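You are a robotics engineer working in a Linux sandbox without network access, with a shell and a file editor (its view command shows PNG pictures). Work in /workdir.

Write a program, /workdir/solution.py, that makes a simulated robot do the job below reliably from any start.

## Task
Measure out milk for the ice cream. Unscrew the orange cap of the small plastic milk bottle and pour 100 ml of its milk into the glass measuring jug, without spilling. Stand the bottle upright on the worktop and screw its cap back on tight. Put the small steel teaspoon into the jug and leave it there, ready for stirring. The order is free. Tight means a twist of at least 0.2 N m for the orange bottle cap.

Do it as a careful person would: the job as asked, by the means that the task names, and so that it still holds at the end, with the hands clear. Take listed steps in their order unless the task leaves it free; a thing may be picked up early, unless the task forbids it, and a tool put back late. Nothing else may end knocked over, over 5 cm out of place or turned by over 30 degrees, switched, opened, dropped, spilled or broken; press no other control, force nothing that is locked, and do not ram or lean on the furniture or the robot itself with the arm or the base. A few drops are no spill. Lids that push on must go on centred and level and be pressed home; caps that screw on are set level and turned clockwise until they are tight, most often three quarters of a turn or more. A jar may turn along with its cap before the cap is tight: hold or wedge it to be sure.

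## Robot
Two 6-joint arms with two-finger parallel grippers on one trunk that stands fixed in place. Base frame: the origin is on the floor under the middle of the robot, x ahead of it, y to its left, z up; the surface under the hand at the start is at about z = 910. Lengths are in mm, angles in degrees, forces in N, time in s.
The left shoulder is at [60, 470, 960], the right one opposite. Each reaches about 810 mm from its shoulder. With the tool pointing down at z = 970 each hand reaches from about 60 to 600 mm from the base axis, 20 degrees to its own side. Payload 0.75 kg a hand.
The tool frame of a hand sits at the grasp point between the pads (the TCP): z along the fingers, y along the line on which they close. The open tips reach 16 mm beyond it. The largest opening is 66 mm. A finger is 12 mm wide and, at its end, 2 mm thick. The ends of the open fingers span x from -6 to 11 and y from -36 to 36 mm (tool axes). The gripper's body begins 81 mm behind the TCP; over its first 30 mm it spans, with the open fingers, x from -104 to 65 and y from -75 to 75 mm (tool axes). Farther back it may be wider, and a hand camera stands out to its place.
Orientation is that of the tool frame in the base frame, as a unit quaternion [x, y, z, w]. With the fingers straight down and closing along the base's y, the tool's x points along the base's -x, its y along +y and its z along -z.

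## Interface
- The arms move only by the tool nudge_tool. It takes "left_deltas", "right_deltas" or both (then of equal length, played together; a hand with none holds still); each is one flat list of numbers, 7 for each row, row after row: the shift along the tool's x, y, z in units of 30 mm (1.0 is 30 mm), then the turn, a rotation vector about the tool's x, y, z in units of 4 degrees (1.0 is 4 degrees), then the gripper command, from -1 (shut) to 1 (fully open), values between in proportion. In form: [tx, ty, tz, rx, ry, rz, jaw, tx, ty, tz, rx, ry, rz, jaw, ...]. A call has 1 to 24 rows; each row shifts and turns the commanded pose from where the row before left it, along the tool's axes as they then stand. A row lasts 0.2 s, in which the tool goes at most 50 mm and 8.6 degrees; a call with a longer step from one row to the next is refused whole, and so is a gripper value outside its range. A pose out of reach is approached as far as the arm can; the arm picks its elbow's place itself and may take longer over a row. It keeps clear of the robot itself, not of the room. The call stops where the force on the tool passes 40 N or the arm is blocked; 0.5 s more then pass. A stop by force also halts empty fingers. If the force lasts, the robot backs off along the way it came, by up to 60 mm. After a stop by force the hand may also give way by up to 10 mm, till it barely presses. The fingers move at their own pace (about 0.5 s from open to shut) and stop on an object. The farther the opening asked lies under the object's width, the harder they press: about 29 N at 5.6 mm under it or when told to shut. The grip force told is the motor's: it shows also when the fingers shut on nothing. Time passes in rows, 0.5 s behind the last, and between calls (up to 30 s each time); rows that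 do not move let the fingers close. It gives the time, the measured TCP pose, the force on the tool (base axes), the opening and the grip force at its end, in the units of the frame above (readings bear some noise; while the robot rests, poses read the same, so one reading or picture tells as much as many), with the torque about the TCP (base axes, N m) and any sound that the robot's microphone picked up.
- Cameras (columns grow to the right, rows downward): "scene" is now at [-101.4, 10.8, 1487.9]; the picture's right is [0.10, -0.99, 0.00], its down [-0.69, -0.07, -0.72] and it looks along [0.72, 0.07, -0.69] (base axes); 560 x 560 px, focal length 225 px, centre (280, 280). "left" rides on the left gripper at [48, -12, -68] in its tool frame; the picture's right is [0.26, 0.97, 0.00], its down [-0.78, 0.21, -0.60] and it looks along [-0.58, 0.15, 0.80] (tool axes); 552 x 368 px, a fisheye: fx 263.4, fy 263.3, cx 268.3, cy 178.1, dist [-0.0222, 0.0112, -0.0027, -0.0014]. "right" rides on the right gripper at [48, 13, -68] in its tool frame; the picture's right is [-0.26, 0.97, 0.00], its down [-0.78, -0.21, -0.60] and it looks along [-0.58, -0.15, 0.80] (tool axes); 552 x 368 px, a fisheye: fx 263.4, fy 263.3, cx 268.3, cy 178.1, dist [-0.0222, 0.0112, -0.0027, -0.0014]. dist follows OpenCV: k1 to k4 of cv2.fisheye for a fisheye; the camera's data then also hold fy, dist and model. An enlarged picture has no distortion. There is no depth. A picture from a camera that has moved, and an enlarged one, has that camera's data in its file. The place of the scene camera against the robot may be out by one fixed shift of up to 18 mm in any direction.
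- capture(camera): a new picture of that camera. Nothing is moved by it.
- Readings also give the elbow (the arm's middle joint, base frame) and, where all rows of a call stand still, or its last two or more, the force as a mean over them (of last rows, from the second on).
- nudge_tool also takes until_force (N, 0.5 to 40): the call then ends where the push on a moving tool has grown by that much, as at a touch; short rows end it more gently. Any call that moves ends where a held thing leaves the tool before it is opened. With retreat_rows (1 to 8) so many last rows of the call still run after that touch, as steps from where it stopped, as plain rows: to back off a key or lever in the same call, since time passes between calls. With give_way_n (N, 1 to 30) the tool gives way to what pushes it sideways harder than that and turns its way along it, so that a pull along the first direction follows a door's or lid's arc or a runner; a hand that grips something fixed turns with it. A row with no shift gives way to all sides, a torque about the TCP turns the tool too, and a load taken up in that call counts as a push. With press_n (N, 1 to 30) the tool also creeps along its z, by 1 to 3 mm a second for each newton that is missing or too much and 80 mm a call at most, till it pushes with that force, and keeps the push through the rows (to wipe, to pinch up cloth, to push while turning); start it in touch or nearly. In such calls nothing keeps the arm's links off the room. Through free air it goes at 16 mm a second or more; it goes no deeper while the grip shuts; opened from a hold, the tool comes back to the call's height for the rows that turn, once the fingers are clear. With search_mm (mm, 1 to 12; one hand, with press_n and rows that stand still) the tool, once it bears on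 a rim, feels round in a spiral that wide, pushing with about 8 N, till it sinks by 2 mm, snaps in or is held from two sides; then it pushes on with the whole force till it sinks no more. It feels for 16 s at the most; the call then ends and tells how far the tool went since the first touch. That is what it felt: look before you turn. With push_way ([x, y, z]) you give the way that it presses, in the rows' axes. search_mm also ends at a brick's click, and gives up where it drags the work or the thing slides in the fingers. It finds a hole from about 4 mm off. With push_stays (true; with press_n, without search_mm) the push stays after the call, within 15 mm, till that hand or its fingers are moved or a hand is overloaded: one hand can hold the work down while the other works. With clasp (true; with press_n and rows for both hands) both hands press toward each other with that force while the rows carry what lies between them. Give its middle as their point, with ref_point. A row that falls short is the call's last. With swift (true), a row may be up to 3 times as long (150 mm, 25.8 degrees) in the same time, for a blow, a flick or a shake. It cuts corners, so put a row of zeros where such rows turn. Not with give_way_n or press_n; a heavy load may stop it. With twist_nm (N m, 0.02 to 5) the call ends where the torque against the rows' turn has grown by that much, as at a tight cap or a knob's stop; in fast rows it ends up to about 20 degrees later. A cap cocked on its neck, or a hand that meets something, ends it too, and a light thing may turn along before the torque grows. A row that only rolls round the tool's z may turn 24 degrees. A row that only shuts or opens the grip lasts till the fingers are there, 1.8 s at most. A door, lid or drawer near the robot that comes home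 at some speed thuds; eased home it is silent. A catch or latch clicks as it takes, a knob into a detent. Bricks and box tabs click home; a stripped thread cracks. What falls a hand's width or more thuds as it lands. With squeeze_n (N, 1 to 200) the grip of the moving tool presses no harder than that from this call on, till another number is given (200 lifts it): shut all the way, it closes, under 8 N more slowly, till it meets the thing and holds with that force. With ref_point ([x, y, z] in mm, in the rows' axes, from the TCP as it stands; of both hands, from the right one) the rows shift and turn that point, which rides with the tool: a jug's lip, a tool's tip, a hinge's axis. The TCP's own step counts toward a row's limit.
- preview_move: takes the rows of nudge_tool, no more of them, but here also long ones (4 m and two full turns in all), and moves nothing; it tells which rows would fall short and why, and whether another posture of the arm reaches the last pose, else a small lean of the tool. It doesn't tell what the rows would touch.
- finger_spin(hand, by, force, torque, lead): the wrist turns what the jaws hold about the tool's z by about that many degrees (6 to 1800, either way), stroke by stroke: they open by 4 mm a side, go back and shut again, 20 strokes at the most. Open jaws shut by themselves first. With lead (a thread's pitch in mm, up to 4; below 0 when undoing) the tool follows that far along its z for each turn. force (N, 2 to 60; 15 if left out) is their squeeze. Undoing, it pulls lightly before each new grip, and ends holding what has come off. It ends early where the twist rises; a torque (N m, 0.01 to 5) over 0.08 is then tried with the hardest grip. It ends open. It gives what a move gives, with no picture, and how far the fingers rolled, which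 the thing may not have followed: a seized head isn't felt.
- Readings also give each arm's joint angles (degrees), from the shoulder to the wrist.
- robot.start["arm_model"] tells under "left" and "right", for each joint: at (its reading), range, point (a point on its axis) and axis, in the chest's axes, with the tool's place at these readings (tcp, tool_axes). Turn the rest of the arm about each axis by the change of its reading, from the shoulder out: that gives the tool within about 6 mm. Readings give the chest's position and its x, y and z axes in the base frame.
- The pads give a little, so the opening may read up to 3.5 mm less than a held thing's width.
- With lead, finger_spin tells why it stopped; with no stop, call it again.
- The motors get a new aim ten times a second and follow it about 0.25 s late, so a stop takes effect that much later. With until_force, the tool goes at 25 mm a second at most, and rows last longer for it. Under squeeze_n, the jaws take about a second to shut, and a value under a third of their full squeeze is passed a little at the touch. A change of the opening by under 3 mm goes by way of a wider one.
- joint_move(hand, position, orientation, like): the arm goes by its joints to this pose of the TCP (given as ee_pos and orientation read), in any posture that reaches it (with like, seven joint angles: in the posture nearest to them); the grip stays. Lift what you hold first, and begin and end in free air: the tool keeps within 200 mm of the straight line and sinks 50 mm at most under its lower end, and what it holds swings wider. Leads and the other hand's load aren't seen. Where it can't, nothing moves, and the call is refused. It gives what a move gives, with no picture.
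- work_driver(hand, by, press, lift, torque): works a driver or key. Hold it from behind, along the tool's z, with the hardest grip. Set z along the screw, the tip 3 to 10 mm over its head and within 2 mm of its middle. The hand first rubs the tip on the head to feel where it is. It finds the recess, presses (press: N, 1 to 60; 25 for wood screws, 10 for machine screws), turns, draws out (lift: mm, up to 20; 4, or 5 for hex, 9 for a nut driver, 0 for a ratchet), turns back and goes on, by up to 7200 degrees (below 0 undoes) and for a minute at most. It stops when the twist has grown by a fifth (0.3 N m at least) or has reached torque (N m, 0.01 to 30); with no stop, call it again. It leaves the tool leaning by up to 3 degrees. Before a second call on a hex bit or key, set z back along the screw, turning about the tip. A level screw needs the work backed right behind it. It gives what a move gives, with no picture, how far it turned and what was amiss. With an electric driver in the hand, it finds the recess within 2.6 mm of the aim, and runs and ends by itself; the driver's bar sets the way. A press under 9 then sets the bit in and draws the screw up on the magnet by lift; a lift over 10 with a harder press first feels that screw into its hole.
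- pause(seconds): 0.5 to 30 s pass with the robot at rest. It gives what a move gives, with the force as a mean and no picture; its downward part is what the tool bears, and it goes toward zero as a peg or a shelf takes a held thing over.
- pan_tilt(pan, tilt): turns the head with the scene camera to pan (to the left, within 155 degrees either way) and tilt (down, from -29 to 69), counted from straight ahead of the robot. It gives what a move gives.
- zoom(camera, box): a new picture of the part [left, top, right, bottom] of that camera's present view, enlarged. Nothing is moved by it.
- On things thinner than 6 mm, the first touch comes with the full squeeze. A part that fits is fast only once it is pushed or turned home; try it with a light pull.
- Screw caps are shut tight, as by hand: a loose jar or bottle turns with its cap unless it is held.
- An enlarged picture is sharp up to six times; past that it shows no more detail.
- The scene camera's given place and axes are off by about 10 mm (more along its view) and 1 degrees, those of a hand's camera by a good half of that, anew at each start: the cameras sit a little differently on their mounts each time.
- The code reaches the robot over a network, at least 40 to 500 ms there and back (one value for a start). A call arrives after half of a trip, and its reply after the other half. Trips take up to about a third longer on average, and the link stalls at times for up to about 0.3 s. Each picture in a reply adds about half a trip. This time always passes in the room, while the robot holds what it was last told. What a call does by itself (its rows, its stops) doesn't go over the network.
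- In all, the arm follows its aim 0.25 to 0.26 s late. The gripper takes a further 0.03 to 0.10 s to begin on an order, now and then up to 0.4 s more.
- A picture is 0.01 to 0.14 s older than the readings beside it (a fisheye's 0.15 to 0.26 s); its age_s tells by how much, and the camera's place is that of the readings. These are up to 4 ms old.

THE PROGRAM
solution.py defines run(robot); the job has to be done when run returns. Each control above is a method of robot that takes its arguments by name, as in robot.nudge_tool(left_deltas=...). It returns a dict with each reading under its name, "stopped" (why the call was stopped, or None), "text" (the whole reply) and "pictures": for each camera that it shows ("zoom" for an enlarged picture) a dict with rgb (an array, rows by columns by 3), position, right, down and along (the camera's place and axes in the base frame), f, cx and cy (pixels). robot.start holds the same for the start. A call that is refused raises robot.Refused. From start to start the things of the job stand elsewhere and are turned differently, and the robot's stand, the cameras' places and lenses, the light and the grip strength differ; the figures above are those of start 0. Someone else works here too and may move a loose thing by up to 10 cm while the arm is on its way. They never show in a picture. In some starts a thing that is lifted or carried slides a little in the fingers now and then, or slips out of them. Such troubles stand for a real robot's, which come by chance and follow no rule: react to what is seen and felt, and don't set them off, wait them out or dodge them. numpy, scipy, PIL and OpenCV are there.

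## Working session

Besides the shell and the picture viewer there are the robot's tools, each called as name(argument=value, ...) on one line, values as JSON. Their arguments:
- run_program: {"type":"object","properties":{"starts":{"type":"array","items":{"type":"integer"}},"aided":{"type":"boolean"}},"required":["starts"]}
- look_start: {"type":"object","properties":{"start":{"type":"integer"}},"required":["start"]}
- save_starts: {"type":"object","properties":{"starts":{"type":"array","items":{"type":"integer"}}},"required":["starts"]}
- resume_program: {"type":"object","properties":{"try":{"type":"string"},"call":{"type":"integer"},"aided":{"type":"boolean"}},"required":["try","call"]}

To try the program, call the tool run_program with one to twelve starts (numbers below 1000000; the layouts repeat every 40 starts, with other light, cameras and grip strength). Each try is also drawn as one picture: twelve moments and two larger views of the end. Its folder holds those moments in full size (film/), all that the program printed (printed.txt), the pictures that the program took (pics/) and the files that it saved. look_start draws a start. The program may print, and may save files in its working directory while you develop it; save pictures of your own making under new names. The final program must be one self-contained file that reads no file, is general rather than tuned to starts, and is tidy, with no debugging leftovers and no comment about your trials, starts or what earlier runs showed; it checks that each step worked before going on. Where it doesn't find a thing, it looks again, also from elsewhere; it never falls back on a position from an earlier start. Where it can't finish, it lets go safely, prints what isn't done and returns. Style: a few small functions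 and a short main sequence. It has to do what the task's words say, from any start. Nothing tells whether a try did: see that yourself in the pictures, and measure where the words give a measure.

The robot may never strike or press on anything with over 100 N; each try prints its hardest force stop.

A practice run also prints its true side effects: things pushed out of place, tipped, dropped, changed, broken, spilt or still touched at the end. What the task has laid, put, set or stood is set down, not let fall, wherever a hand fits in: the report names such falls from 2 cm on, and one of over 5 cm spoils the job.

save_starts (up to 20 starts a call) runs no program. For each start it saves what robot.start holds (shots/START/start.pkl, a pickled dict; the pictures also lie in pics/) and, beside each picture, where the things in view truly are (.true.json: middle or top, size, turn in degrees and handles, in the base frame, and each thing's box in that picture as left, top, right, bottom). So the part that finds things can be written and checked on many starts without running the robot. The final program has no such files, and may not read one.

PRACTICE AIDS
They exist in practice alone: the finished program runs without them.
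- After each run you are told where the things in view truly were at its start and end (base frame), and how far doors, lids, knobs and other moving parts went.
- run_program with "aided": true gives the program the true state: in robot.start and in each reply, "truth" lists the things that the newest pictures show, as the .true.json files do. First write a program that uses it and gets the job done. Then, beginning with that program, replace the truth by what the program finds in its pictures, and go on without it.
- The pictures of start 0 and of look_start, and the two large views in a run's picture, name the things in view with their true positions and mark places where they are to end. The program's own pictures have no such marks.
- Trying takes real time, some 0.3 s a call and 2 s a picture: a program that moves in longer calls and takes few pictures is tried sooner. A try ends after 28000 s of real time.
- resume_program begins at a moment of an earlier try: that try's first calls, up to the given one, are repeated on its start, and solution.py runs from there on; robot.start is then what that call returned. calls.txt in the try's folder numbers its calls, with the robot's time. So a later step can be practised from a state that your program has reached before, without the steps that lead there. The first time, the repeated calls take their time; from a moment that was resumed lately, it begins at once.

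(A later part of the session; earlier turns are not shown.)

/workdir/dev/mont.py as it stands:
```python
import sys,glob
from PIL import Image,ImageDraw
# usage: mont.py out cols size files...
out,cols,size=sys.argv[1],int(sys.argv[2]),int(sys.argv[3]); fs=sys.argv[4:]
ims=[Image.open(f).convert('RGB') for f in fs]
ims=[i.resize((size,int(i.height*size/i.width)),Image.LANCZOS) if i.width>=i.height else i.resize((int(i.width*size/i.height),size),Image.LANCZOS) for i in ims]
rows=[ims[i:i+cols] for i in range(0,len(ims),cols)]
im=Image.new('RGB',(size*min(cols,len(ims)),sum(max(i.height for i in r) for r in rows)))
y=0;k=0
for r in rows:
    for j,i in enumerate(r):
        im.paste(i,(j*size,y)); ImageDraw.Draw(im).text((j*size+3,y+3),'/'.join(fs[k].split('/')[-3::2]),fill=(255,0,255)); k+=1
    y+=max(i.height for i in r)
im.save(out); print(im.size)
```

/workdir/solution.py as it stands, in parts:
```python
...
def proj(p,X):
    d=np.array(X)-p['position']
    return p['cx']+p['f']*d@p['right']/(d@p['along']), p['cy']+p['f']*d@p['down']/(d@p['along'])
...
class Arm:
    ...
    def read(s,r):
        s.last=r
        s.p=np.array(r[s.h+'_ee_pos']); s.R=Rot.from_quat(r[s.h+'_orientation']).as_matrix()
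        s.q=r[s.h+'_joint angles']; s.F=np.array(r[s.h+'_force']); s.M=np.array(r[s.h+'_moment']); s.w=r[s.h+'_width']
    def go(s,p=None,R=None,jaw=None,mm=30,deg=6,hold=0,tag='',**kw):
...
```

View /tmp/a.png

```bash
cd /workdir; cat > dev/base.py <<'E'
import numpy as np, json, cv2, time, pickle
from scipy.spatial.transform import Rotation as Rot
np.set_printoptions(precision=2,suppress=True,linewidth=200)
def proj(p,X):
    d=np.array(X)-p['position']
    x,y,z=d@p['right'],d@p['down'],d@p['along']
    if p.get('model')=='fisheye':
        r=np.hypot(x,y); t=np.arctan2(r,z); k=p['dist']; td=t*(1+k[0]*t**2+k[1]*t**4+k[2]*t**6+k[3]*t**8)
        return p['cx']+p['f']*td*x/r, p['cy']+p['fy']*td*y/r
    return p['cx']+p['f']*x/z, p['cy']+p['f']*y/z
UP,FORE,HAND,BEND=305.9,300.0,200.0,11.31
R0=np.array([[0,0,1.],[0,1,0],[-1,0,0]])
def rot(ax,d): return Rot.from_euler(ax,d,degrees=True).as_matrix()
def side(a,p): return rot('z',a)@rot('y',p)@R0
def fk(s,q):
    B=rot('z',s*q[0]); Fm=B@rot('y',q[1]+q[2]-90)
    R=Fm@rot('x',s*q[3])@rot('y',q[4])@rot('x',s*q[5])@R0
    p=np.array([60,-470*s,960])+B@rot('y',q[1]+BEND)@[0,0,UP]+Fm[:,0]*FORE+R[:,2]*HAND
    return p,R
def ik(s,p,R,flip=False):
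    w=p-R[:,2]*HAND-[60,-470*s,960]
    yaw=np.degrees(np.arctan2(w[1],w[0])); r=np.hypot(w[0],w[1]); D=np.linalg.norm(w)
    a=np.degrees(np.arccos(np.clip((UP**2+D*D-FORE**2)/(2*UP*D),-1,1))); b=np.degrees(np.arccos(np.clip((FORE**2+D*D-UP**2)/(2*FORE*D),-1,1)))
    el=np.degrees(np.arctan2(w[2],r))
    q2=90-el-a-BEND; dip=b-el
    M=(rot('z',yaw)@rot('y',dip)).T@R@R0.T
    e=Rot.from_matrix(M).as_euler('XYX',degrees=True)
    if flip: e=np.array([(e[0]+360)%360-180,-e[1],(e[2]+360)%360-180])
    return np.array([s*yaw,q2,dip+90-q2,s*e[0],e[1],s*e[2]])
def q6(q): return np.array(q)[[0,1,3,4,5,6]]
class Arm:
    def __init__(s,robot,h):
        s.r=robot; s.h=h; s.s=1 if h=='right' else -1; s.read(robot.start); s.sync(); s.jaw=s.w/33-1 if s.w<64 else 1
        s.lead={1:np.array([.3,.25,.35,.35,.25,.3]),-1:-np.array([.25,1.2,.35,.25,.35,.1])}
    def sync(s):
        s.cp,s.cR=s.p.copy(),s.R.copy(); s.tp,s.tR=s.p.copy(),s.R.copy(); s.off=np.zeros(6)
    def read(s,r):
        s.last=r
        s.p=np.array(r[s.h+'_ee_pos']); s.R=Rot.from_quat(r[s.h+'_orientation']).as_matrix()
        s.q=q6(r[s.h+'_joint angles']); s.F=np.array(r[s.h+'_force']); s.M=np.array(r[s.h+'_moment']); s.w=r[s.h+'_width']
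    def path(s,poses,**kw):
        for i in range(0,len(poses),24):
            rows=[]
            for p,R in poses[i:i+24]:
                rows+=[*(s.cR.T@(p-s.cp)/30),*(np.degrees(Rot.from_matrix(s.cR.T@R).as_rotvec())/4),s.jaw]; s.cp,s.cR=p,R
            r=s.r.nudge_tool(**{s.h+'_deltas':[float(v) for v in rows]},**kw)
            s.read(r)
            if r['stopped']: break
        return r
    def go(s,p=None,R=None,jaw=None,mm=25,deg=5,hold=0,tag='',fix=0,tol=1.0,**kw):
        p=s.tp if p is None else np.array(p,float); R=s.tR if R is None else R
        if jaw is not None: s.jaw=jaw
        s.tp,s.tR=p,R
        qt=ik(s.s,p,R)
        for it in range(fix+1):
            q0=ik(s.s,s.p,s.R); err=qt-q0
            act=np.abs(err)>0.12
            s.off=np.where(act,np.where(err>0,s.lead[1],s.lead[-1]),s.off)
            cp,cR=fk(s.s,qt+s.off)
            rv=Rot.from_matrix(s.cR.T@cR).as_rotvec()
            n=max(1,int(np.ceil(max(np.linalg.norm(cp-s.cp)/mm,np.degrees(np.linalg.norm(rv))/deg))))
            r=s.path([(s.cp+(cp-s.cp)*t,s.cR@Rot.from_rotvec(rv*t).as_matrix()) for t in [*np.arange(1,n+1)/n]+[1]*hold],**kw)
            s.rep(tag)
            if r['stopped']: break
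            e=qt-ik(s.s,s.p,s.R)
            for sg in (1,-1):
                m=act&(err*sg>0)
                s.lead[sg]=np.where(m,np.clip(s.lead[sg]+e*np.array([1,1,1,.6,.6,.6]),-3.5,3.5),s.lead[sg])
            if np.linalg.norm(s.p-p)<tol: break
        return r
    def rep(s,tag=''):
        r=s.last
        extra=[l for l in r['text'].split('\n') if not l.startswith(('left_','right_','chest','head','time')) and 'allow a turn' not in l]
        print(f"{r['time']:6.1f} {s.h[0]} {tag} p={s.p} dp={np.round(s.p-s.tp,1)} dR={np.round(np.degrees(Rot.from_matrix(s.R@s.tR.T).as_rotvec()),1)} q={s.q.round().astype(int)} F={s.F} M={s.M} w={s.w} g={r[s.h+'_gripper_force']} {r['stopped'] or ''} {extra or ''}")
def zoom_at(robot,p,X,h,cam='scene'):
    u,v=proj(p,X)
    W=p['rgb'].shape[1]; H=p['rgb'].shape[0]
    u=min(max(u,h),W-h); v=min(max(v,h),H-h)
    return robot.zoom(camera=cam,box=[int(u-h),int(v-h),int(u+h),int(v+h)])
def truth(r): return {t['name']:t for t in r['truth']}
E
cat > dev/t2.py <<'E'
def run(robot):
    s=robot.start
    T=truth(s)
    sc=s['pictures']['scene']
    t0=time.time()
    R=Arm(robot,'right'); L=Arm(robot,'left')
    B=np.array(T['small milk bottle']['centre']); B[2]=975
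    M=side(0,10)
    R.go(B-M[:,2]*230+[0,0,120],side(0,50),tag='a')
    R.go(B-M[:,2]*220,M,tag='b',fix=4)
    r=robot.capture(camera='right'); print(r['truth'][:3])
    R.go(B-M[:,2]*110,M,tag='c',fix=4)
    r=robot.capture(camera='right')
    r=robot.zoom(camera='right',box=[100,0,468,368])
    R.go(B-M[:,2]*45,M,tag='d',fix=4)
    r=robot.capture(camera='right')
    zoom_at(robot,sc,B,45)
    P=np.array([300,130,1130.]); y=P-sc['position']; y/=np.linalg.norm(y)
    z=np.cross(y,[0,0,1]); z/=np.linalg.norm(z)
    M=np.column_stack([np.cross(y,z),y,z])
    r=robot.joint_move(hand='left',position=list(P),orientation=list(Rot.from_matrix(M).as_quat())); L.read(r); L.sync(); L.rep('jm')
    zoom_at(robot,sc,L.p-90*L.R[:,2],85)
    L.path([(L.cp,L.cR@rot('z',a)) for a in np.arange(1,13)*7.5*(1 if L.q[5]>0 else -1)]); L.rep('roll')
    zoom_at(robot,sc,L.p-90*L.R[:,2],85)
    print(time.time()-t0)
E
cat dev/base.py dev/t2.py > solution.py
cat > dev/show.sh <<'E'
# show.sh [cols size] : print the last run's log and make a montage of its pictures
d=$(ls -d /workdir/runs/*|tail -1); cut -c1-230 $d/printed.txt | head -${3:-60}; python3 /workdir/dev/mont.py /tmp/a.png ${1:-3} ${2:-500} $(ls $d/pics/*.png | grep -v 000_)
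E
```

```text
(no output)
```

run_program(starts=[0], aided=true)

```text
start 0: the program ran to its end; ended at 27 s after 24 calls; force stops 0; side effects: none; picture: runs/007_start0/film.png
truly, at the start (base frame, mm): small milk bottle middle [647.0, -234.0, 1000.0], turned -5.0 degrees; glass measuring jug middle [625.0, 109.0, 968.0], turned -84.0 degrees; quartz worktop top [630.0, -40.0, 910.0], turned -90.0 degrees; teaspoon middle [464.0, 175.0, 917.0], turned -118.0 degrees; steel pot middle [661.0, 466.0, 1000.0], turned -64.0 degrees; orange bottle cap middle [647.0, -234.0, 1085.0], turned -5.0 degrees; top left drawer unit drawer middle [472.0, 622.0, 779.0], slid to 0.0 (shut 0.0, open 475.0)
truly, at the end (base frame, mm): small milk bottle middle [647.0, -234.0, 1000.0], turned -5.0 degrees; glass measuring jug middle [625.0, 109.0, 968.0], turned -84.0 degrees; quartz worktop top [630.0, -40.0, 910.0], turned -90.0 degrees; teaspoon middle [464.0, 175.0, 917.0], turned -118.0 degrees; orange bottle cap middle [647.0, -234.0, 1085.0], turned -5.0 degrees; sealed sugar pouch middle [843.0, -203.0, 1033.0], turned -132.0 degrees; latex finger cot middle [766.0, 1.0, 916.0], turned -28.0 degrees; salep powder bag middle [922.0, -65.0, 918.0], turned -90.0 degrees; cream carton middle [950.0, -470.0, 1026.0], turned -90.0 degrees
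truly, parts that move: top left drawer unit drawer slides from 0 (shut) to 475 (open) mm: 0 at the start, 0 to 0 on the way, 0 at the end
0.5  0.1 -1.4] dR=[-0.3  0.1 -0.1] q=[  54    4  130 -109   57  136] F=[ -0.4   0.6 -10.1] M=[-0.04 -0.34 -0.17] w=65.8 g=0.2  
   8.7 r b p=[ 430.7 -233.3 1014. ] dp=[0.4 0.7 0.8] dR=[ 0.  -0.2  0. ] q=[  54    3  130 -110   57  136] F=[-0.6  0.  -8.9] M=[0.13 0.36 0.16] w=65.8 g=0.0  
[{'name': 'small milk bottle', 'centre': [647.0, -234.0, 1000.0], 'size': [63.0, 62.0, 180.0], 'yaw': -5.0, 'tilt': 0, 'foot_top_z': [910.0, 1090.0]}, {'name': 'glass measuring jug', 'centre': [625.0, 109.0, 968.0], 'size': [200.0, 152.0, 116.0], 'yaw': -84.0, 'tilt': 0, 'foot_top_z': [910.0, 1026.0]}, {'name': 'quartz worktop', 'top': [630.0, -40.0, 910.0], 'size': [1920.0, 760.0], 'yaw': -90.0}]
  10.6 r c p=[ 539.2 -235.7  993. ] dp=[ 0.5 -1.7 -1.1] dR=[-0.1 -0.2 -0.2] q=[  40   17  115 -121   48  140] F=[-10.2  -6.2   2.6] M=[ 0.   -0.17 -0.32] w=65.8 g=0.0  
  11.6 r c p=[ 538.5 -233.   991.7] dp=[-0.2  1.  -2.4] dR=[-0.1  0.4  0.1] q=[  40   17  115 -120   47  139] F=[ 2.3  1.  -9.5] M=[-0.07 -0.28 -0.11] w=65.8 g=0.1  
  12.7 r c p=[ 538.5 -232.6  994.8] dp=[-0.2  1.4  0.7] dR=[0.1 0.1 0.1] q=[  40   17  115 -120   47  139] F=[ 0.4  0.6 -7.9] M=[0.11 0.29 0.18] w=65.8 g=0.1  
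  13.7 r c p=[ 538.2 -234.5  994.5] dp=[-0.5 -0.5  0.4] dR=[ 0.1 -0.5  0.2] q=[  40   17  115 -122   48  140] F=[11.8  9.8 -6.3] M=[0.08 0.32 0.19] w=65.8 g=0.1  
  15.5 r d p=[ 601.1 -233.7  983.3] dp=[-1.6  0.3  0.5] dR=[ 0.6  0.1 -0.2] q=[  34   26  103 -123   42  139] F=[-11.8  -6.8   3.6] M=[ 0.09 -0.18 -0.34] w=65.8 g=0.0  
  16.4 r d p=[ 604.3 -233.6  981.2] dp=[ 1.6  0.4 -1.6] dR=[ 0.1  0.1 -0.2] q=[  34   26  102 -123   42  138] F=[-10.6  -7.9   3.5] M=[0.11 0.08 0.  ] w=65.8 g=0.1  
  17.4 r d p=[ 604.4 -233.4  981.2] dp=[ 1.7  0.6 -1.6] dR=[-0.5  0.4  0.4] q=[  34   26  102 -124   41  138] F=[13.   8.4 -6.7] M=[ 0.02 -0.01  0.  ] w=65.8 g=0.0  
  18.2 r d p=[ 602.1 -232.7  982.5] dp=[-0.6  1.3 -0.3] dR=[-0.2  0.4  0.3] q=[  34   26  103 -123   41  138] F=[14.4  7.9 -6.5] M=[0.   0.22 0.34] w=65.8 g=0.0  
  19.1 r d p=[ 601.8 -232.9  983.9] dp=[-0.9  1.1  1.1] dR=[-0.1 -0.2  0.1] q=[  34   26  103 -124   42  139] F=[10.5  7.8 -5.9] M=[0.06 0.26 0.12] w=65.8 g=0.2  
  22.9 l jm p=[ 300.1  130.7 1130.5] dp=[0. 0. 0.] dR=[0. 0. 0.] q=[ 39 -18 134 122  43 -91] F=[1.5 1.6 5. ] M=[-0.13 -0.09 -0.3 ] w=66.3 g=0.1  
  26.3 l roll p=[ 299.6  130.3 1126.4] dp=[-0.5 -0.4 -4.1] dR=[-25.   86.3   0.6] q=[ 39 -17 134 123  42  -1] F=[-5.5  0.4  2.1] M=[0.31 0.04 0.23] w=66.3 g=0.1  
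35.6615207195282
```

```bash
cd /workdir; sh dev/show.sh 3 560 14
```

```text
   2.9 r a p=[ 417.4 -233.2 1131.4] dp=[-3.1  0.8 -3.5] dR=[-0.4  0.4 -0. ] q=[ 46  -5  91 -30  67  51] F=[-8.4 -9.2 -6.3] M=[-0.16  0.32 -0.12] w=65.8 g=0.0  
   5.2 r b p=[ 431.5 -234.9 1012.2] dp=[ 1.2 -0.9 -1. ] dR=[-0.2  0.7  0. ] q=[  53    3  130 -109   56  135] F=[ 1.8 -0.4  5.7] M=[0.12 0.31 0.16] w=65.8 g=0.0  
   6.0 r b p=[ 431.3 -234.2 1011.5] dp=[ 1.  -0.2 -1.7] dR=[-0.2  0.1  0. ] q=[  54    4  131 -110   57  136] F=[2.3 0.2 6.8] M=[0.06 0.33 0.16] w=65.8 g=0.1  
   6.9 r b p=[ 429.6 -234.5 1010.6] dp=[-0.7 -0.5 -2.6] dR=[-0.2 -0.   0. ] q=[  54    4  131 -110   58  137] F=[ 8.3  9.3 -3.8] M=[0.03 0.27 0.27] w=65.8 g=0.2  
   7.8 r b p=[ 429.8 -233.9 1011.8] dp=[-0.5  0.1 -1.4] dR=[-0.3  0.1 -0.1] q=[  54    4  130 -109   57  136] F=[ -0.4   0.6 -10.1] M=[-0.04 -0.34 -0.17] w=65.8 g=0.2  
   8.7 r b p=[ 430.7 -233.3 1014. ] dp=[0.4 0.7 0.8] dR=[ 0.  -0.2  0. ] q=[  54    3  130 -110   57  136] F=[-0.6  0.  -8.9] M=[0.13 0.36 0.16] w=65.8 g=0.0  
[{'name': 'small milk bottle', 'centre': [647.0, -234.0, 1000.0], 'size': [63.0, 62.0, 180.0], 'yaw': -5.0, 'tilt': 0, 'foot_top_z': [910.0, 1090.0]}, {'name': 'glass measuring jug', 'centre': [625.0, 109.0, 968.0], 'size': [200.0
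  10.6 r c p=[ 539.2 -235.7  993. ] dp=[ 0.5 -1.7 -1.1] dR=[-0.1 -0.2 -0.2] q=[  40   17  115 -121   48  140] F=[-10.2  -6.2   2.6] M=[ 0.   -0.17 -0.32] w=65.8 g=0.0  
  11.6 r c p=[ 538.5 -233.   991.7] dp=[-0.2  1.  -2.4] dR=[-0.1  0.4  0.1] q=[  40   17  115 -120   47  139] F=[ 2.3  1.  -9.5] M=[-0.07 -0.28 -0.11] w=65.8 g=0.1  
  12.7 r c p=[ 538.5 -232.6  994.8] dp=[-0.2  1.4  0.7] dR=[0.1 0.1 0.1] q=[  40   17  115 -120   47  139] F=[ 0.4  0.6 -7.9] M=[0.11 0.29 0.18] w=65.8 g=0.1  
  13.7 r c p=[ 538.2 -234.5  994.5] dp=[-0.5 -0.5  0.4] dR=[ 0.1 -0.5  0.2] q=[  40   17  115 -122   48  140] F=[11.8  9.8 -6.3] M=[0.08 0.32 0.19] w=65.8 g=0.1  
  15.5 r d p=[ 601.1 -233.7  983.3] dp=[-1.6  0.3  0.5] dR=[ 0.6  0.1 -0.2] q=[  34   26  103 -123   42  139] F=[-11.8  -6.8   3.6] M=[ 0.09 -0.18 -0.34] w=65.8 g=0.0  
  16.4 r d p=[ 604.3 -233.6  981.2] dp=[ 1.6  0.4 -1.6] dR=[ 0.1  0.1 -0.2] q=[  34   26  102 -123   42  138] F=[-10.6  -7.9   3.5] M=[0.11 0.08 0.  ] w=65.8 g=0.1  
  17.4 r d p=[ 604.4 -233.4  981.2] dp=[ 1.7  0.6 -1.6] dR=[-0.5  0.4  0.4] q=[  34   26  102 -124   41  138] F=[13.   8.4 -6.7] M=[ 0.02 -0.01  0.  ] w=65.8 g=0.0  
(1680, 1680)
```

View /tmp/a.png

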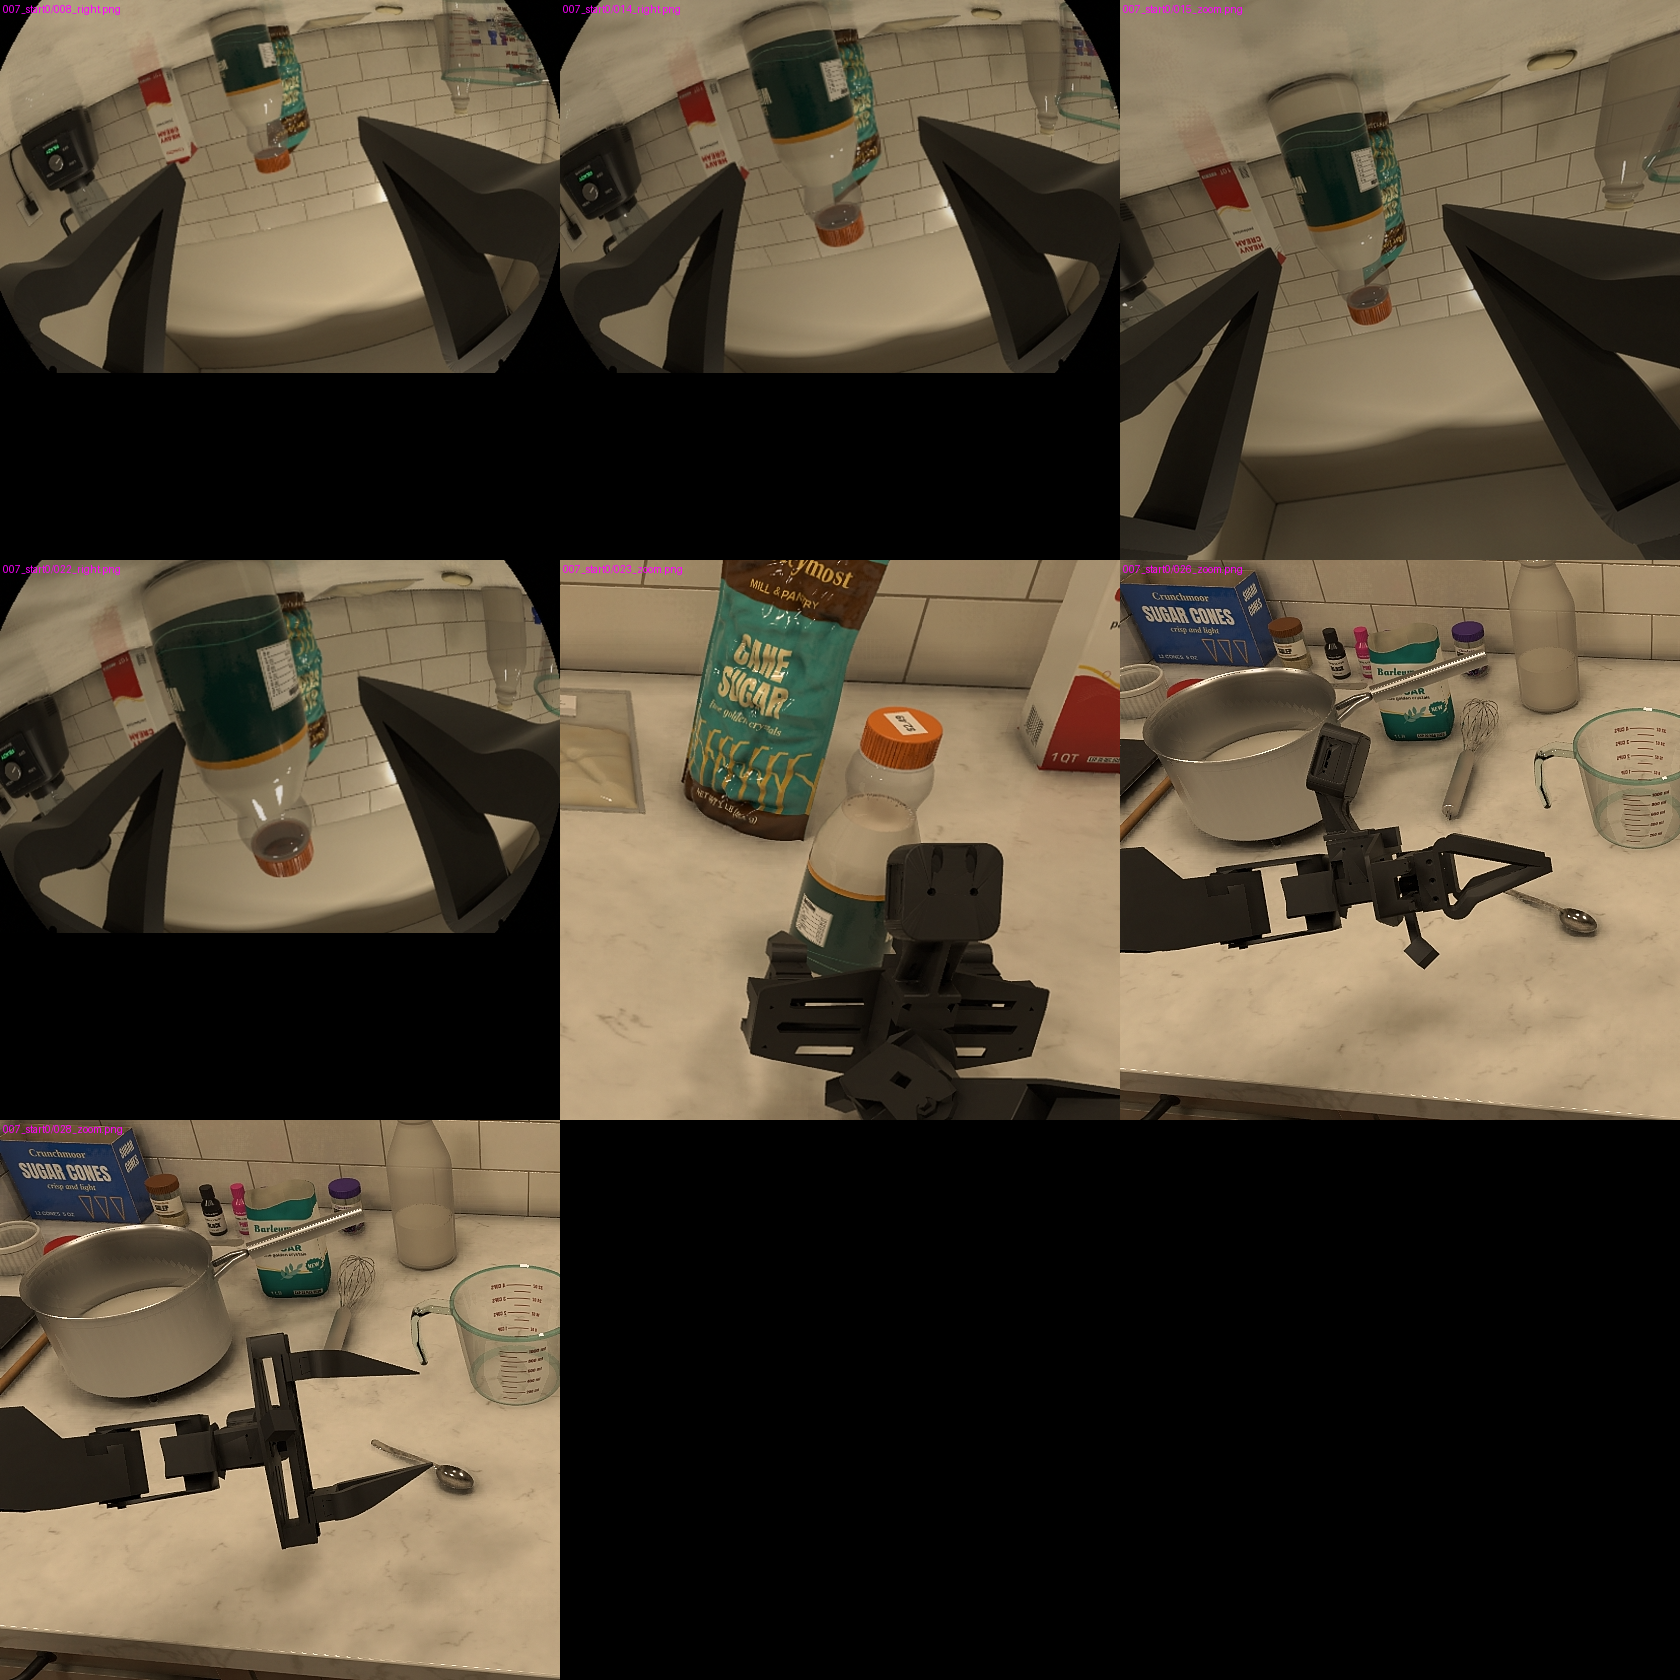

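```bash
cd /workdir
python3 - <<'E'
from PIL import Image
im=Image.new('RGB',(260*6,150*4))
for j in range(12):
    for k,c in enumerate(['left','right']):
        a=Image.open(f'/workdir/shots/{j}/pics/000_{c}.png').crop((140,70,400,220))
        im.paste(a,(260*(j%6),150*(j//6*2+k)))
im.save('/tmp/a.png')
E
```

```text
(no output)
```

View /tmp/a.png

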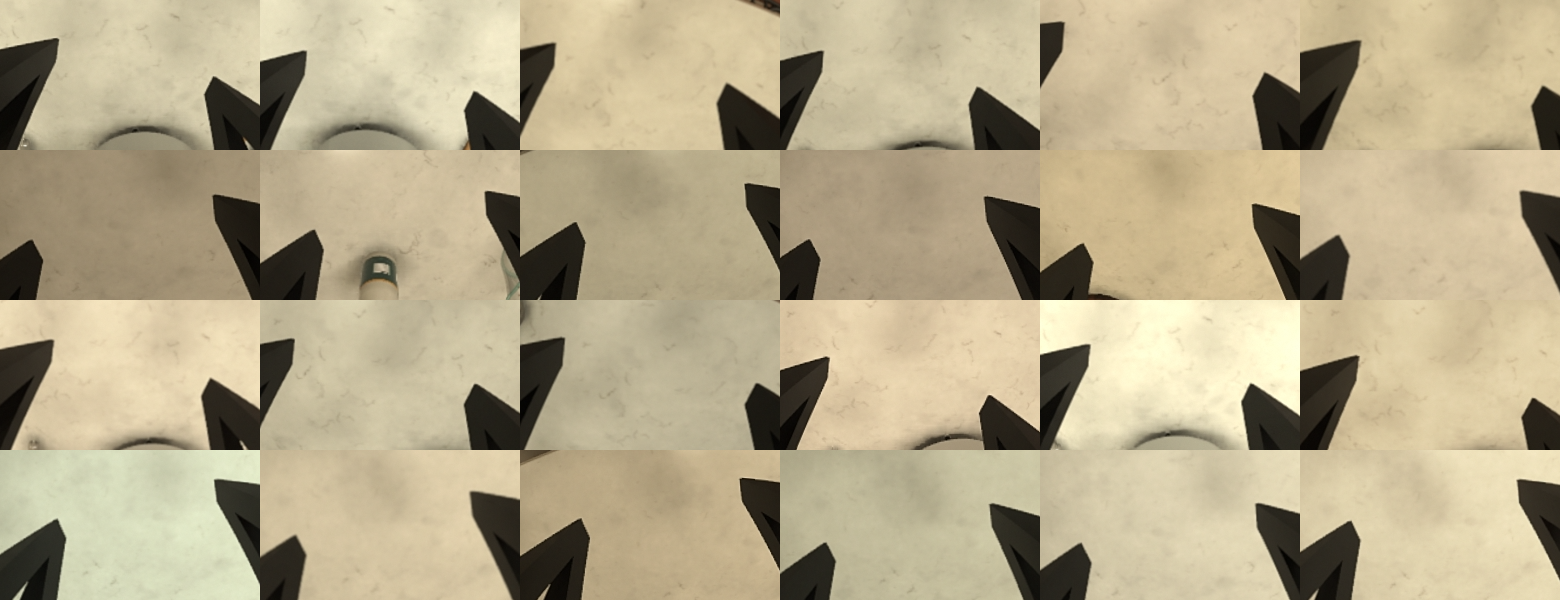

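```bash
cd /workdir; cat > dev/vis.py <<'E'
from scipy.optimize import least_squares
from scipy import ndimage
def unit(v): return v/np.linalg.norm(v,axis=-1,keepdims=True)
def turn(v): return Rot.from_rotvec(v,degrees=True).as_matrix()
class View:
    def __init__(s,pic):
        s.pic=pic; s.rgb=pic['rgb']; s.pos=np.array(pic['position'],float)
        s.axes=Rot.from_matrix(np.column_stack([pic['right'],pic['down'],pic['along']])).as_matrix()
        s.f,s.c=pic['f'],np.array([pic['cx'],pic['cy']]); s.k=pic.get('dist') if pic.get('model')=='fisheye' else None
        r,g,b=np.moveaxis(np.log(cv2.GaussianBlur(s.rgb.astype(np.float32),(0,0),.7)+8),2,0)
        s.ch={'dark':-(r+g+b)/3,'orange':r-b,'green':g-r}
        for k in s.ch: s.ch[k]=s.ch[k]-np.median(s.ch[k][r>np.median(r)])
        s.ch['label']=s.ch['dark']*.5+s.ch['green']
    def project(s,X):
        d=(np.asarray(X,float)-s.pos)@s.axes
        if s.k is None: return s.c+s.f*d[...,:2]/np.maximum(d[...,2:],1)
        r=np.linalg.norm(d[...,:2],axis=-1,keepdims=True)+1e-9; t=np.arctan2(r,d[...,2:])
        return s.c+s.f*d[...,:2]/r*t*np.polyval([*s.k[::-1],1],t*t)
    def ray(s,uv):
        a=(np.asarray(uv,float)-s.c)/s.f
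        if s.k is not None:
            r=np.linalg.norm(a,axis=-1,keepdims=True)+1e-9; t=r
            for _ in range(5): t=r/np.polyval([*s.k[::-1],1],t*t)
            return np.concatenate([a/r*np.sin(t),np.cos(t)],-1)@s.axes.T
        return unit(np.concatenate([a,np.ones_like(a[...,:1])],-1))@s.axes.T
    def at_height(s,uv,z):
        d=s.ray(uv); return s.pos+d*(z-s.pos[2])/d[...,2:]
    def sample(s,name,uv):
        return ndimage.map_coordinates(s.ch[name],[uv[...,1]-.5,uv[...,0]-.5],order=1,cval=np.nan)
def fit(view,model,x0,spread,reaches=(12,6,3,2),x_start=None,draw=None):
    """model(x) -> [(channel, least step, points on the edge, points a little inside)]"""
    x0=np.array(x0,float); x=x0.copy() if x_start is None else np.array(x_start,float); spread=np.array(spread,float)
    edge=lambda x:view.project(np.concatenate([c[2] for c in model(x)]))
    for reach in reaches:
        found,normals,good=[],[],[]
        t=np.arange(-reach-2,reach+2.1,.5)
        for name,least,pts,inner in model(x):
            uv=view.project(pts); n=unit(np.gradient(uv,axis=0))[:,::-1]*[1,-1]
            n*=np.sign(np.sum(n*(view.project(inner)-uv),1))[:,None]
            prof=view.sample(name,uv[:,None]+t[:,None]*n[:,None])
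            step=np.nan_to_num(prof[:,6:]+prof[:,5:-1]+prof[:,4:-2]-prof[:,2:-4]-prof[:,1:-5]-prof[:,:-6])/3
            k=np.argmax((step*(1-.4*(t[3:-3]/reach)**2))[:,1:-1],1)+1; i=np.arange(len(k))
            a,b,c=step[i,k-1],step[i,k],step[i,k+1]
            off=t[3:-3][k]+.25*np.clip((c-a)/np.maximum(2*b-a-c,1e-6),-2,2)
            found.append(uv+off[:,None]*n); normals.append(n); good.append(b>least)
        found,normals,good=map(np.concatenate,(found,normals,good))
        scale=max(reach/4,.5)
        def misses(x):
            e=np.sum((edge(x)-found)*normals,1)[good]/scale
            return np.r_[np.sign(e)*np.sqrt(np.log1p(e*e)),(x-x0)/spread]
        x=least_squares(misses,x,x_scale=spread,max_nfev=15).x
    err=np.sum((edge(x)-found)*normals,1); hit=good&(np.abs(err)<1.2)
    if draw is not None: draw.append((view,edge(x),found,good,hit))
    return x,hit.mean()
def picture(d,zoom=2):
    view,e,found,good,hit=d
    im=cv2.resize(view.rgb,None,fx=zoom,fy=zoom,interpolation=cv2.INTER_CUBIC)
    for p,q,g,h in zip(e,found,good,hit):
        if np.abs(p).max()<1e4:
            cv2.circle(im,tuple((p*zoom).astype(int)),1,(0,255,0) if h else (255,0,0) if g else (0,100,255),-1)
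    return im
def save(name,im): cv2.imwrite(name,im[...,::-1])
def load(f):
    p=json.load(open(f.replace('.png','.json'))); p['rgb']=cv2.imread(f)[...,::-1].copy(); return p
E
cat > dev/fing.py <<'E'
exec(open('/workdir/dev/base.py').read()); exec(open('/workdir/dev/vis.py').read())
views=[]
for i in range(40):
    s=pickle.load(open(f'/workdir/shots/{i}/start.pkl','rb'))
    for h in ('left','right'):
        v=View(s['pictures'][h]); R=Rot.from_quat(s[h+'_orientation']).as_matrix()
        v.pos=R.T@(v.pos-s[h+'_ee_pos']); v.axes=R.T@v.axes; v.h=h; v.w=s[h+'_width']; views.append(v)
for h in ('left','right'):
    P=np.array([v.pos for v in views if v.h==h]); A=Rot.from_matrix([v.axes for v in views if v.h==h]); m=A.mean()
    print(h,P.mean(0),P.std(0),np.degrees((A*m.inv()).as_rotvec()).std(0)); print(np.round(m.as_matrix().T,4).tolist())
    print('w',np.mean([v.w for v in views if v.h==h]),np.std([v.w for v in views if v.h==h]))
    im=np.median([v.rgb for v in views if v.h==h],0).astype(np.uint8); save(f'/tmp/med_{h}.png',cv2.resize(im,None,fx=1.5,fy=1.5))
    v=[v for v in views if v.h==h][0]; v.pos=P.mean(0); v.axes=m.as_matrix()
    mask=np.median([u.ch['dark'] for u in views if u.h==h],0)>.7
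    for rows in (110,120,130,140,150,160,170,180,200,230,260,300,330):
        r=mask[rows]; L=np.where(r[:268])[0]; Rr=np.where(r[268:])[0]+268
        out=[]
        for u,sg in ((L.max()+1 if len(L) else None,-1),(Rr.min() if len(Rr) else None,1)):
            if u is None: continue
            d=v.ray([u,rows+.5]); out.append((int(u),(v.pos+d*(sg*33-v.pos[1])/d[1]).round(1).tolist()))
        print(rows,out)
E
python3 dev/fing.py; python3 dev/mont.py /tmp/a.png 2 828 /tmp/med_left.png /tmp/med_right.png
```

```text
left [ 47.46 -12.78 -67.26] [0.67 0.65 0.7 ] [0.06 0.08 0.06]
[[0.2561, 0.9667, -0.0], [-0.7755, 0.2054, -0.597], [-0.5771, 0.1529, 0.8023]]
w 66.01500000000001 0.1333229162597326
110 [(514, [50.6, 33.0, -34.8])]
120 [(179, [6.7, -33.0, 11.1]), (522, [49.9, 33.0, -37.6])]
130 [(181, [0.6, -33.0, 15.5]), (526, [48.8, 33.0, -39.5])]
140 [(180, [-3.6, -33.0, 15.4]), (525, [47.2, 33.0, -40.4])]
150 [(175, [-4.2, -33.0, 9.1]), (517, [44.8, 33.0, -39.9])]
160 [(170, [-4.6, -33.0, 3.3]), (354, [4.6, 33.0, 15.6])]
170 [(165, [-4.9, -33.0, -2.1]), (348, [-0.8, 33.0, 16.3])]
180 [(161, [-5.8, -33.0, -6.2]), (350, [-1.9, 33.0, 11.1])]
200 [(152, [-6.5, -33.0, -14.9]), (353, [-4.4, 33.0, 2.1])]
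230 [(139, [-7.0, -33.0, -26.2]), (355, [-8.6, 33.0, -9.0])]
260 [(129, [-8.8, -33.0, -34.8]), (352, [-14.7, 33.0, -17.5])]
300 [(268, [124.1, -33.0, -107.0]), (268, [-126.2, 33.0, 22.7])]
330 [(100, [-6.2, -33.0, -55.0]), (280, [-98.5, 33.0, -11.7])]
right [ 47.64  12.67 -68.04] [0.65 0.27 0.47] [0.06 0.06 0.07]
[[-0.2558, 0.9667, -0.0004], [-0.7755, -0.2055, -0.597], [-0.5772, -0.1524, 0.8022]]
w 66.0025 0.12547410091329542
110 [(550, [39.9, 33.0, -56.3])]
120 [(363, [10.0, 33.0, 3.7])]
130 [(356, [0.9, 33.0, 14.3])]
140 [(359, [-1.5, 33.0, 11.2])]
150 [(364, [-2.2, 33.0, 5.3])]
160 [(180, [6.1, -33.0, 12.9]), (369, [-2.7, 33.0, -0.1])]
170 [(188, [-0.3, -33.0, 15.0]), (374, [-3.0, 33.0, -5.3])]
180 [(190, [-3.6, -33.0, 12.6]), (379, [-3.3, 33.0, -10.1])]
200 [(187, [-6.0, -33.0, 3.3]), (388, [-4.1, 33.0, -18.2])]
230 [(183, [-9.1, -33.0, -9.2]), (400, [-5.4, 33.0, -28.2])]
260 [(181, [-12.5, -33.0, -19.8]), (411, [-6.6, 33.0, -37.0])]
300 [(243, [-72.8, -33.0, -4.1]), (418, [-11.7, 33.0, -45.6])]
330 [(252, [-89.7, -33.0, -15.6]), (435, [-7.1, 33.0, -55.4])]
(1656, 552)
```

View /tmp/a.png

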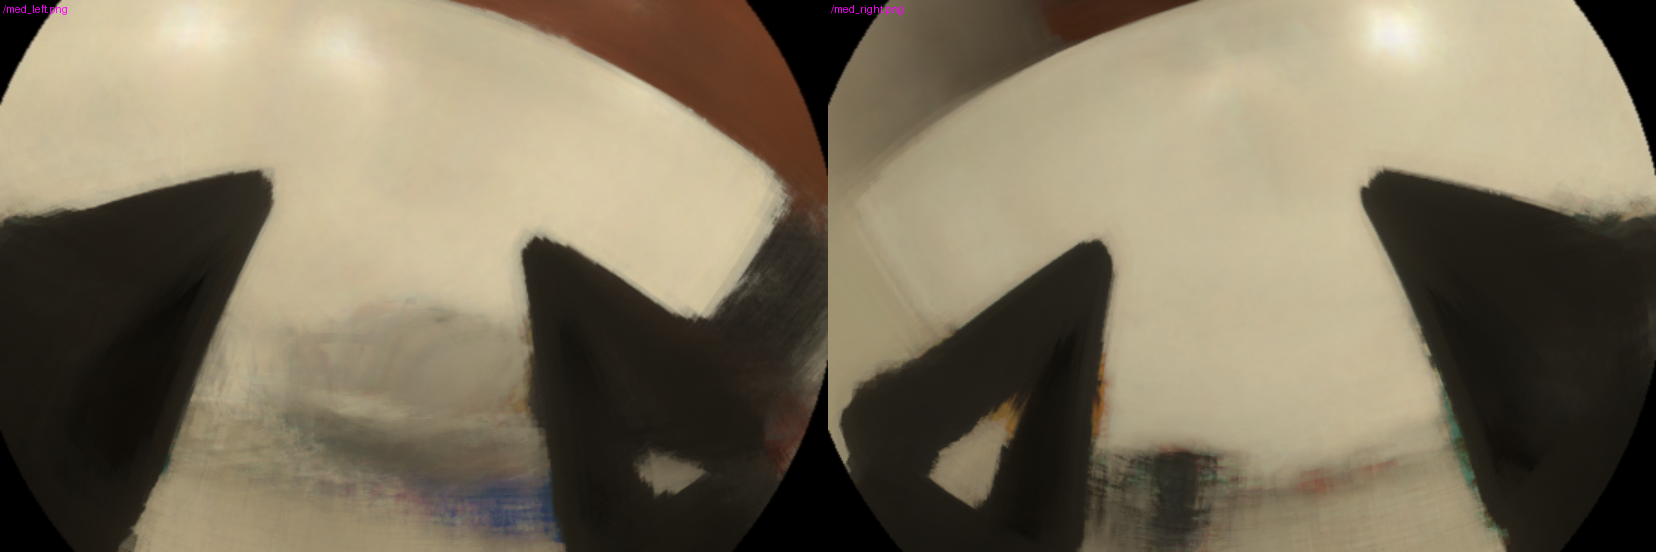

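```bash
cd /workdir; cat > dev/fing2.py <<'E'
exec(open('/workdir/dev/base.py').read()); exec(open('/workdir/dev/vis.py').read())
def mount(s):
    return np.array([47.6,12.7*s,-67.7]), Rot.from_matrix(np.array([[-.256*s,.9667,0],[-.7755,-.2054*s,-.597],[-.5771,-.1527*s,.8023]]).T).as_matrix()
views=[]
for i in range(40):
    s=pickle.load(open(f'/workdir/shots/{i}/start.pkl','rb'))
    for h,sg in (('left',-1),('right',1)):
        v=View(s['pictures'][h]); v.pos,v.axes=mount(sg); v.h=h; views.append(v)
E=np.array([[[16,40,-18],[8,35,12]],[[6,33,16],[0,33,16]],[[-2,33,12],[-7,33,-30]]],float)
def model(x,E):
    out=[]
    for sg in (1,-1):
        for (a,b),n,ins in zip(E,(14,6,16),([-2,0,0],[0,0,-2],[2,0,0])):
            P=np.linspace(a,b,n)*[1,sg,1]
            out.append(('dark',.3,P@turn(x[3:]).T+x[:3],(P+ins)@turn(x[3:]).T+x[:3]))
    return out
sp=[3.5]*3+[.4]*3
X=np.zeros((80,6))
for it in range(3):
    D=[]
    for i,v in enumerate(views):
        d=[]; X[i],sc=fit(v,lambda x:model(x,E),np.zeros(6),sp,(30,15,8,4) if it==0 else (6,3),X[i],d); D.append(d[0])
    print('hit',np.round([d[4].mean() for d in D],2))
    N=[]
    for v,e,f,g,h in D:
        k=0;n=[]
        for m in (14,6,16)*2:
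            n.append(unit(np.gradient(e[k:k+m],axis=0))[:,::-1]*[1,-1]); k+=m
        N.append(np.concatenate(n))
    free=np.zeros(E.shape,bool); free[0,:,:2]=1; free[1,:,2]=1; free[2,:,:2]=1
    def res(p):
        E2=E.copy(); E2[free]=p[:free.sum()]; Xs=p[free.sum():].reshape(-1,6); out=[]
        for (v,e,f,g,h),x,n in zip(D,Xs,N):
            r=np.sum((v.project(np.concatenate([c[2] for c in model(x,E2)]))-f)*n,1)*g/.5
            out+=[np.sign(r)*np.sqrt(np.log1p(r*r)),x/sp]
        return np.concatenate(out)
    from scipy.sparse import lil_matrix
    S=lil_matrix((80*78,free.sum()+480)); S[:,:free.sum()]=1
    for i in range(80): S[i*78:i*78+78,free.sum()+6*i:free.sum()+6*i+6]=1
    p=least_squares(res,np.r_[E[free],X.ravel()],jac_sparsity=S,max_nfev=25,x_scale='jac').x
    E[free]=p[:free.sum()]; X=p[free.sum():].reshape(-1,6)
    print(E.round(2).tolist(),X[::2].mean(0),X[1::2].mean(0),X.std(0))
save('/tmp/a.png',np.vstack([np.hstack([picture(D[i+j*3],1) for i in range(3)]) for j in range(2)]))
E
time python3 dev/fing2.py
```

```text
hit [0.76 0.61 0.65 0.65 0.67 0.74 0.69 0.6  0.67 0.6  0.65 0.64 0.76 0.74 0.64 0.71 0.67 0.74 0.67 0.65 0.75 0.62 0.57 0.71 0.62 0.61 0.62 0.68 0.67 0.68 0.61 0.69 0.67 0.56 0.64 0.61 0.67 0.69 0.65
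 0.67 0.64 0.74 0.67 0.64 0.69 0.68 0.78 0.6  0.67 0.64 0.72 0.58 0.57 0.72 0.74 0.69 0.68 0.68 0.69 0.68 0.62 0.58 0.67 0.69 0.64 0.62 0.62 0.71 0.58 0.72 0.68 0.71 0.75 0.68 0.58 0.68 0.78 0.65
 0.68 0.61]
[[[15.49, 46.1, -18.0], [8.55, 35.81, 12.0]], [[6.0, 33.0, 16.36], [0.0, 33.0, 16.39]], [[-2.18, 32.85, 12.0], [-15.4, 36.38, -30.0]]] [ 0.2   0.64  0.03 -0.05  0.02  0.04] [-0.38  0.82  0.18  0.08 -0.02 -0.17] [4.33 3.68 6.11 0.24 0.24 0.33]
hit [0.97 0.92 0.89 1.   1.   0.99 1.   0.89 0.88 0.9  0.86 0.9  1.   1.   0.92 0.99 0.9  1.   0.92 0.93 0.99 0.92 0.92 0.92 0.83 0.9  0.81 0.92 0.92 0.9  0.83 0.9  1.   0.82 0.92 0.92 0.92 1.   0.89
 0.99 0.88 1.   0.86 0.92 1.   0.99 0.88 0.96 0.96 0.92 0.9  0.92 0.89 1.   0.85 0.92 0.81 0.9  0.92 0.92 0.78 0.99 1.   0.92 0.92 0.99 0.83 1.   0.88 0.99 0.93 1.   0.92 0.92 0.92 0.92 0.94 0.92
 0.92 0.9 ]
[[[14.51, 49.35, -18.0], [8.21, 36.85, 12.0]], [[6.0, 33.0, 16.29], [0.0, 33.0, 16.33]], [[-3.43, 33.34, 12.0], [-18.52, 37.46, -30.0]]] [ 0.3   0.71 -0.05 -0.    0.04  0.03] [-0.26  0.75  0.03  0.05 -0.04 -0.2 ] [4.34 3.7  6.12 0.27 0.3  0.33]
hit [1.   1.   0.94 1.   1.   1.   1.   0.99 1.   0.99 0.99 0.99 1.   1.   1.   0.99 1.   0.99 0.99 0.99 1.   1.   1.   0.99 1.   1.   0.99 0.99 1.   0.99 0.82 0.97 1.   0.99 0.97 1.   0.96 1.   1.
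 1.   0.93 1.   0.97 1.   1.   0.99 0.88 0.96 0.97 1.   0.94 1.   0.99 1.   0.83 1.   0.86 0.97 1.   1.   0.82 0.99 1.   0.99 0.97 1.   0.86 1.   1.   1.   0.92 1.   0.94 1.   0.94 1.   0.94 1.
 1.   0.99]
[[[14.43, 49.73, -18.0], [8.21, 37.07, 12.0]], [[6.0, 33.0, 16.33], [0.0, 33.0, 16.36]], [[-3.5, 33.38, 12.0], [-18.61, 37.49, -30.0]]] [ 0.26  0.71 -0.08  0.    0.04  0.02] [-0.3   0.74  0.01  0.04 -0.04 -0.19] [4.34 3.7  6.12 0.27 0.3  0.33]
real	3m37.985s
user	2m47.908s
sys	0m0.975s
```

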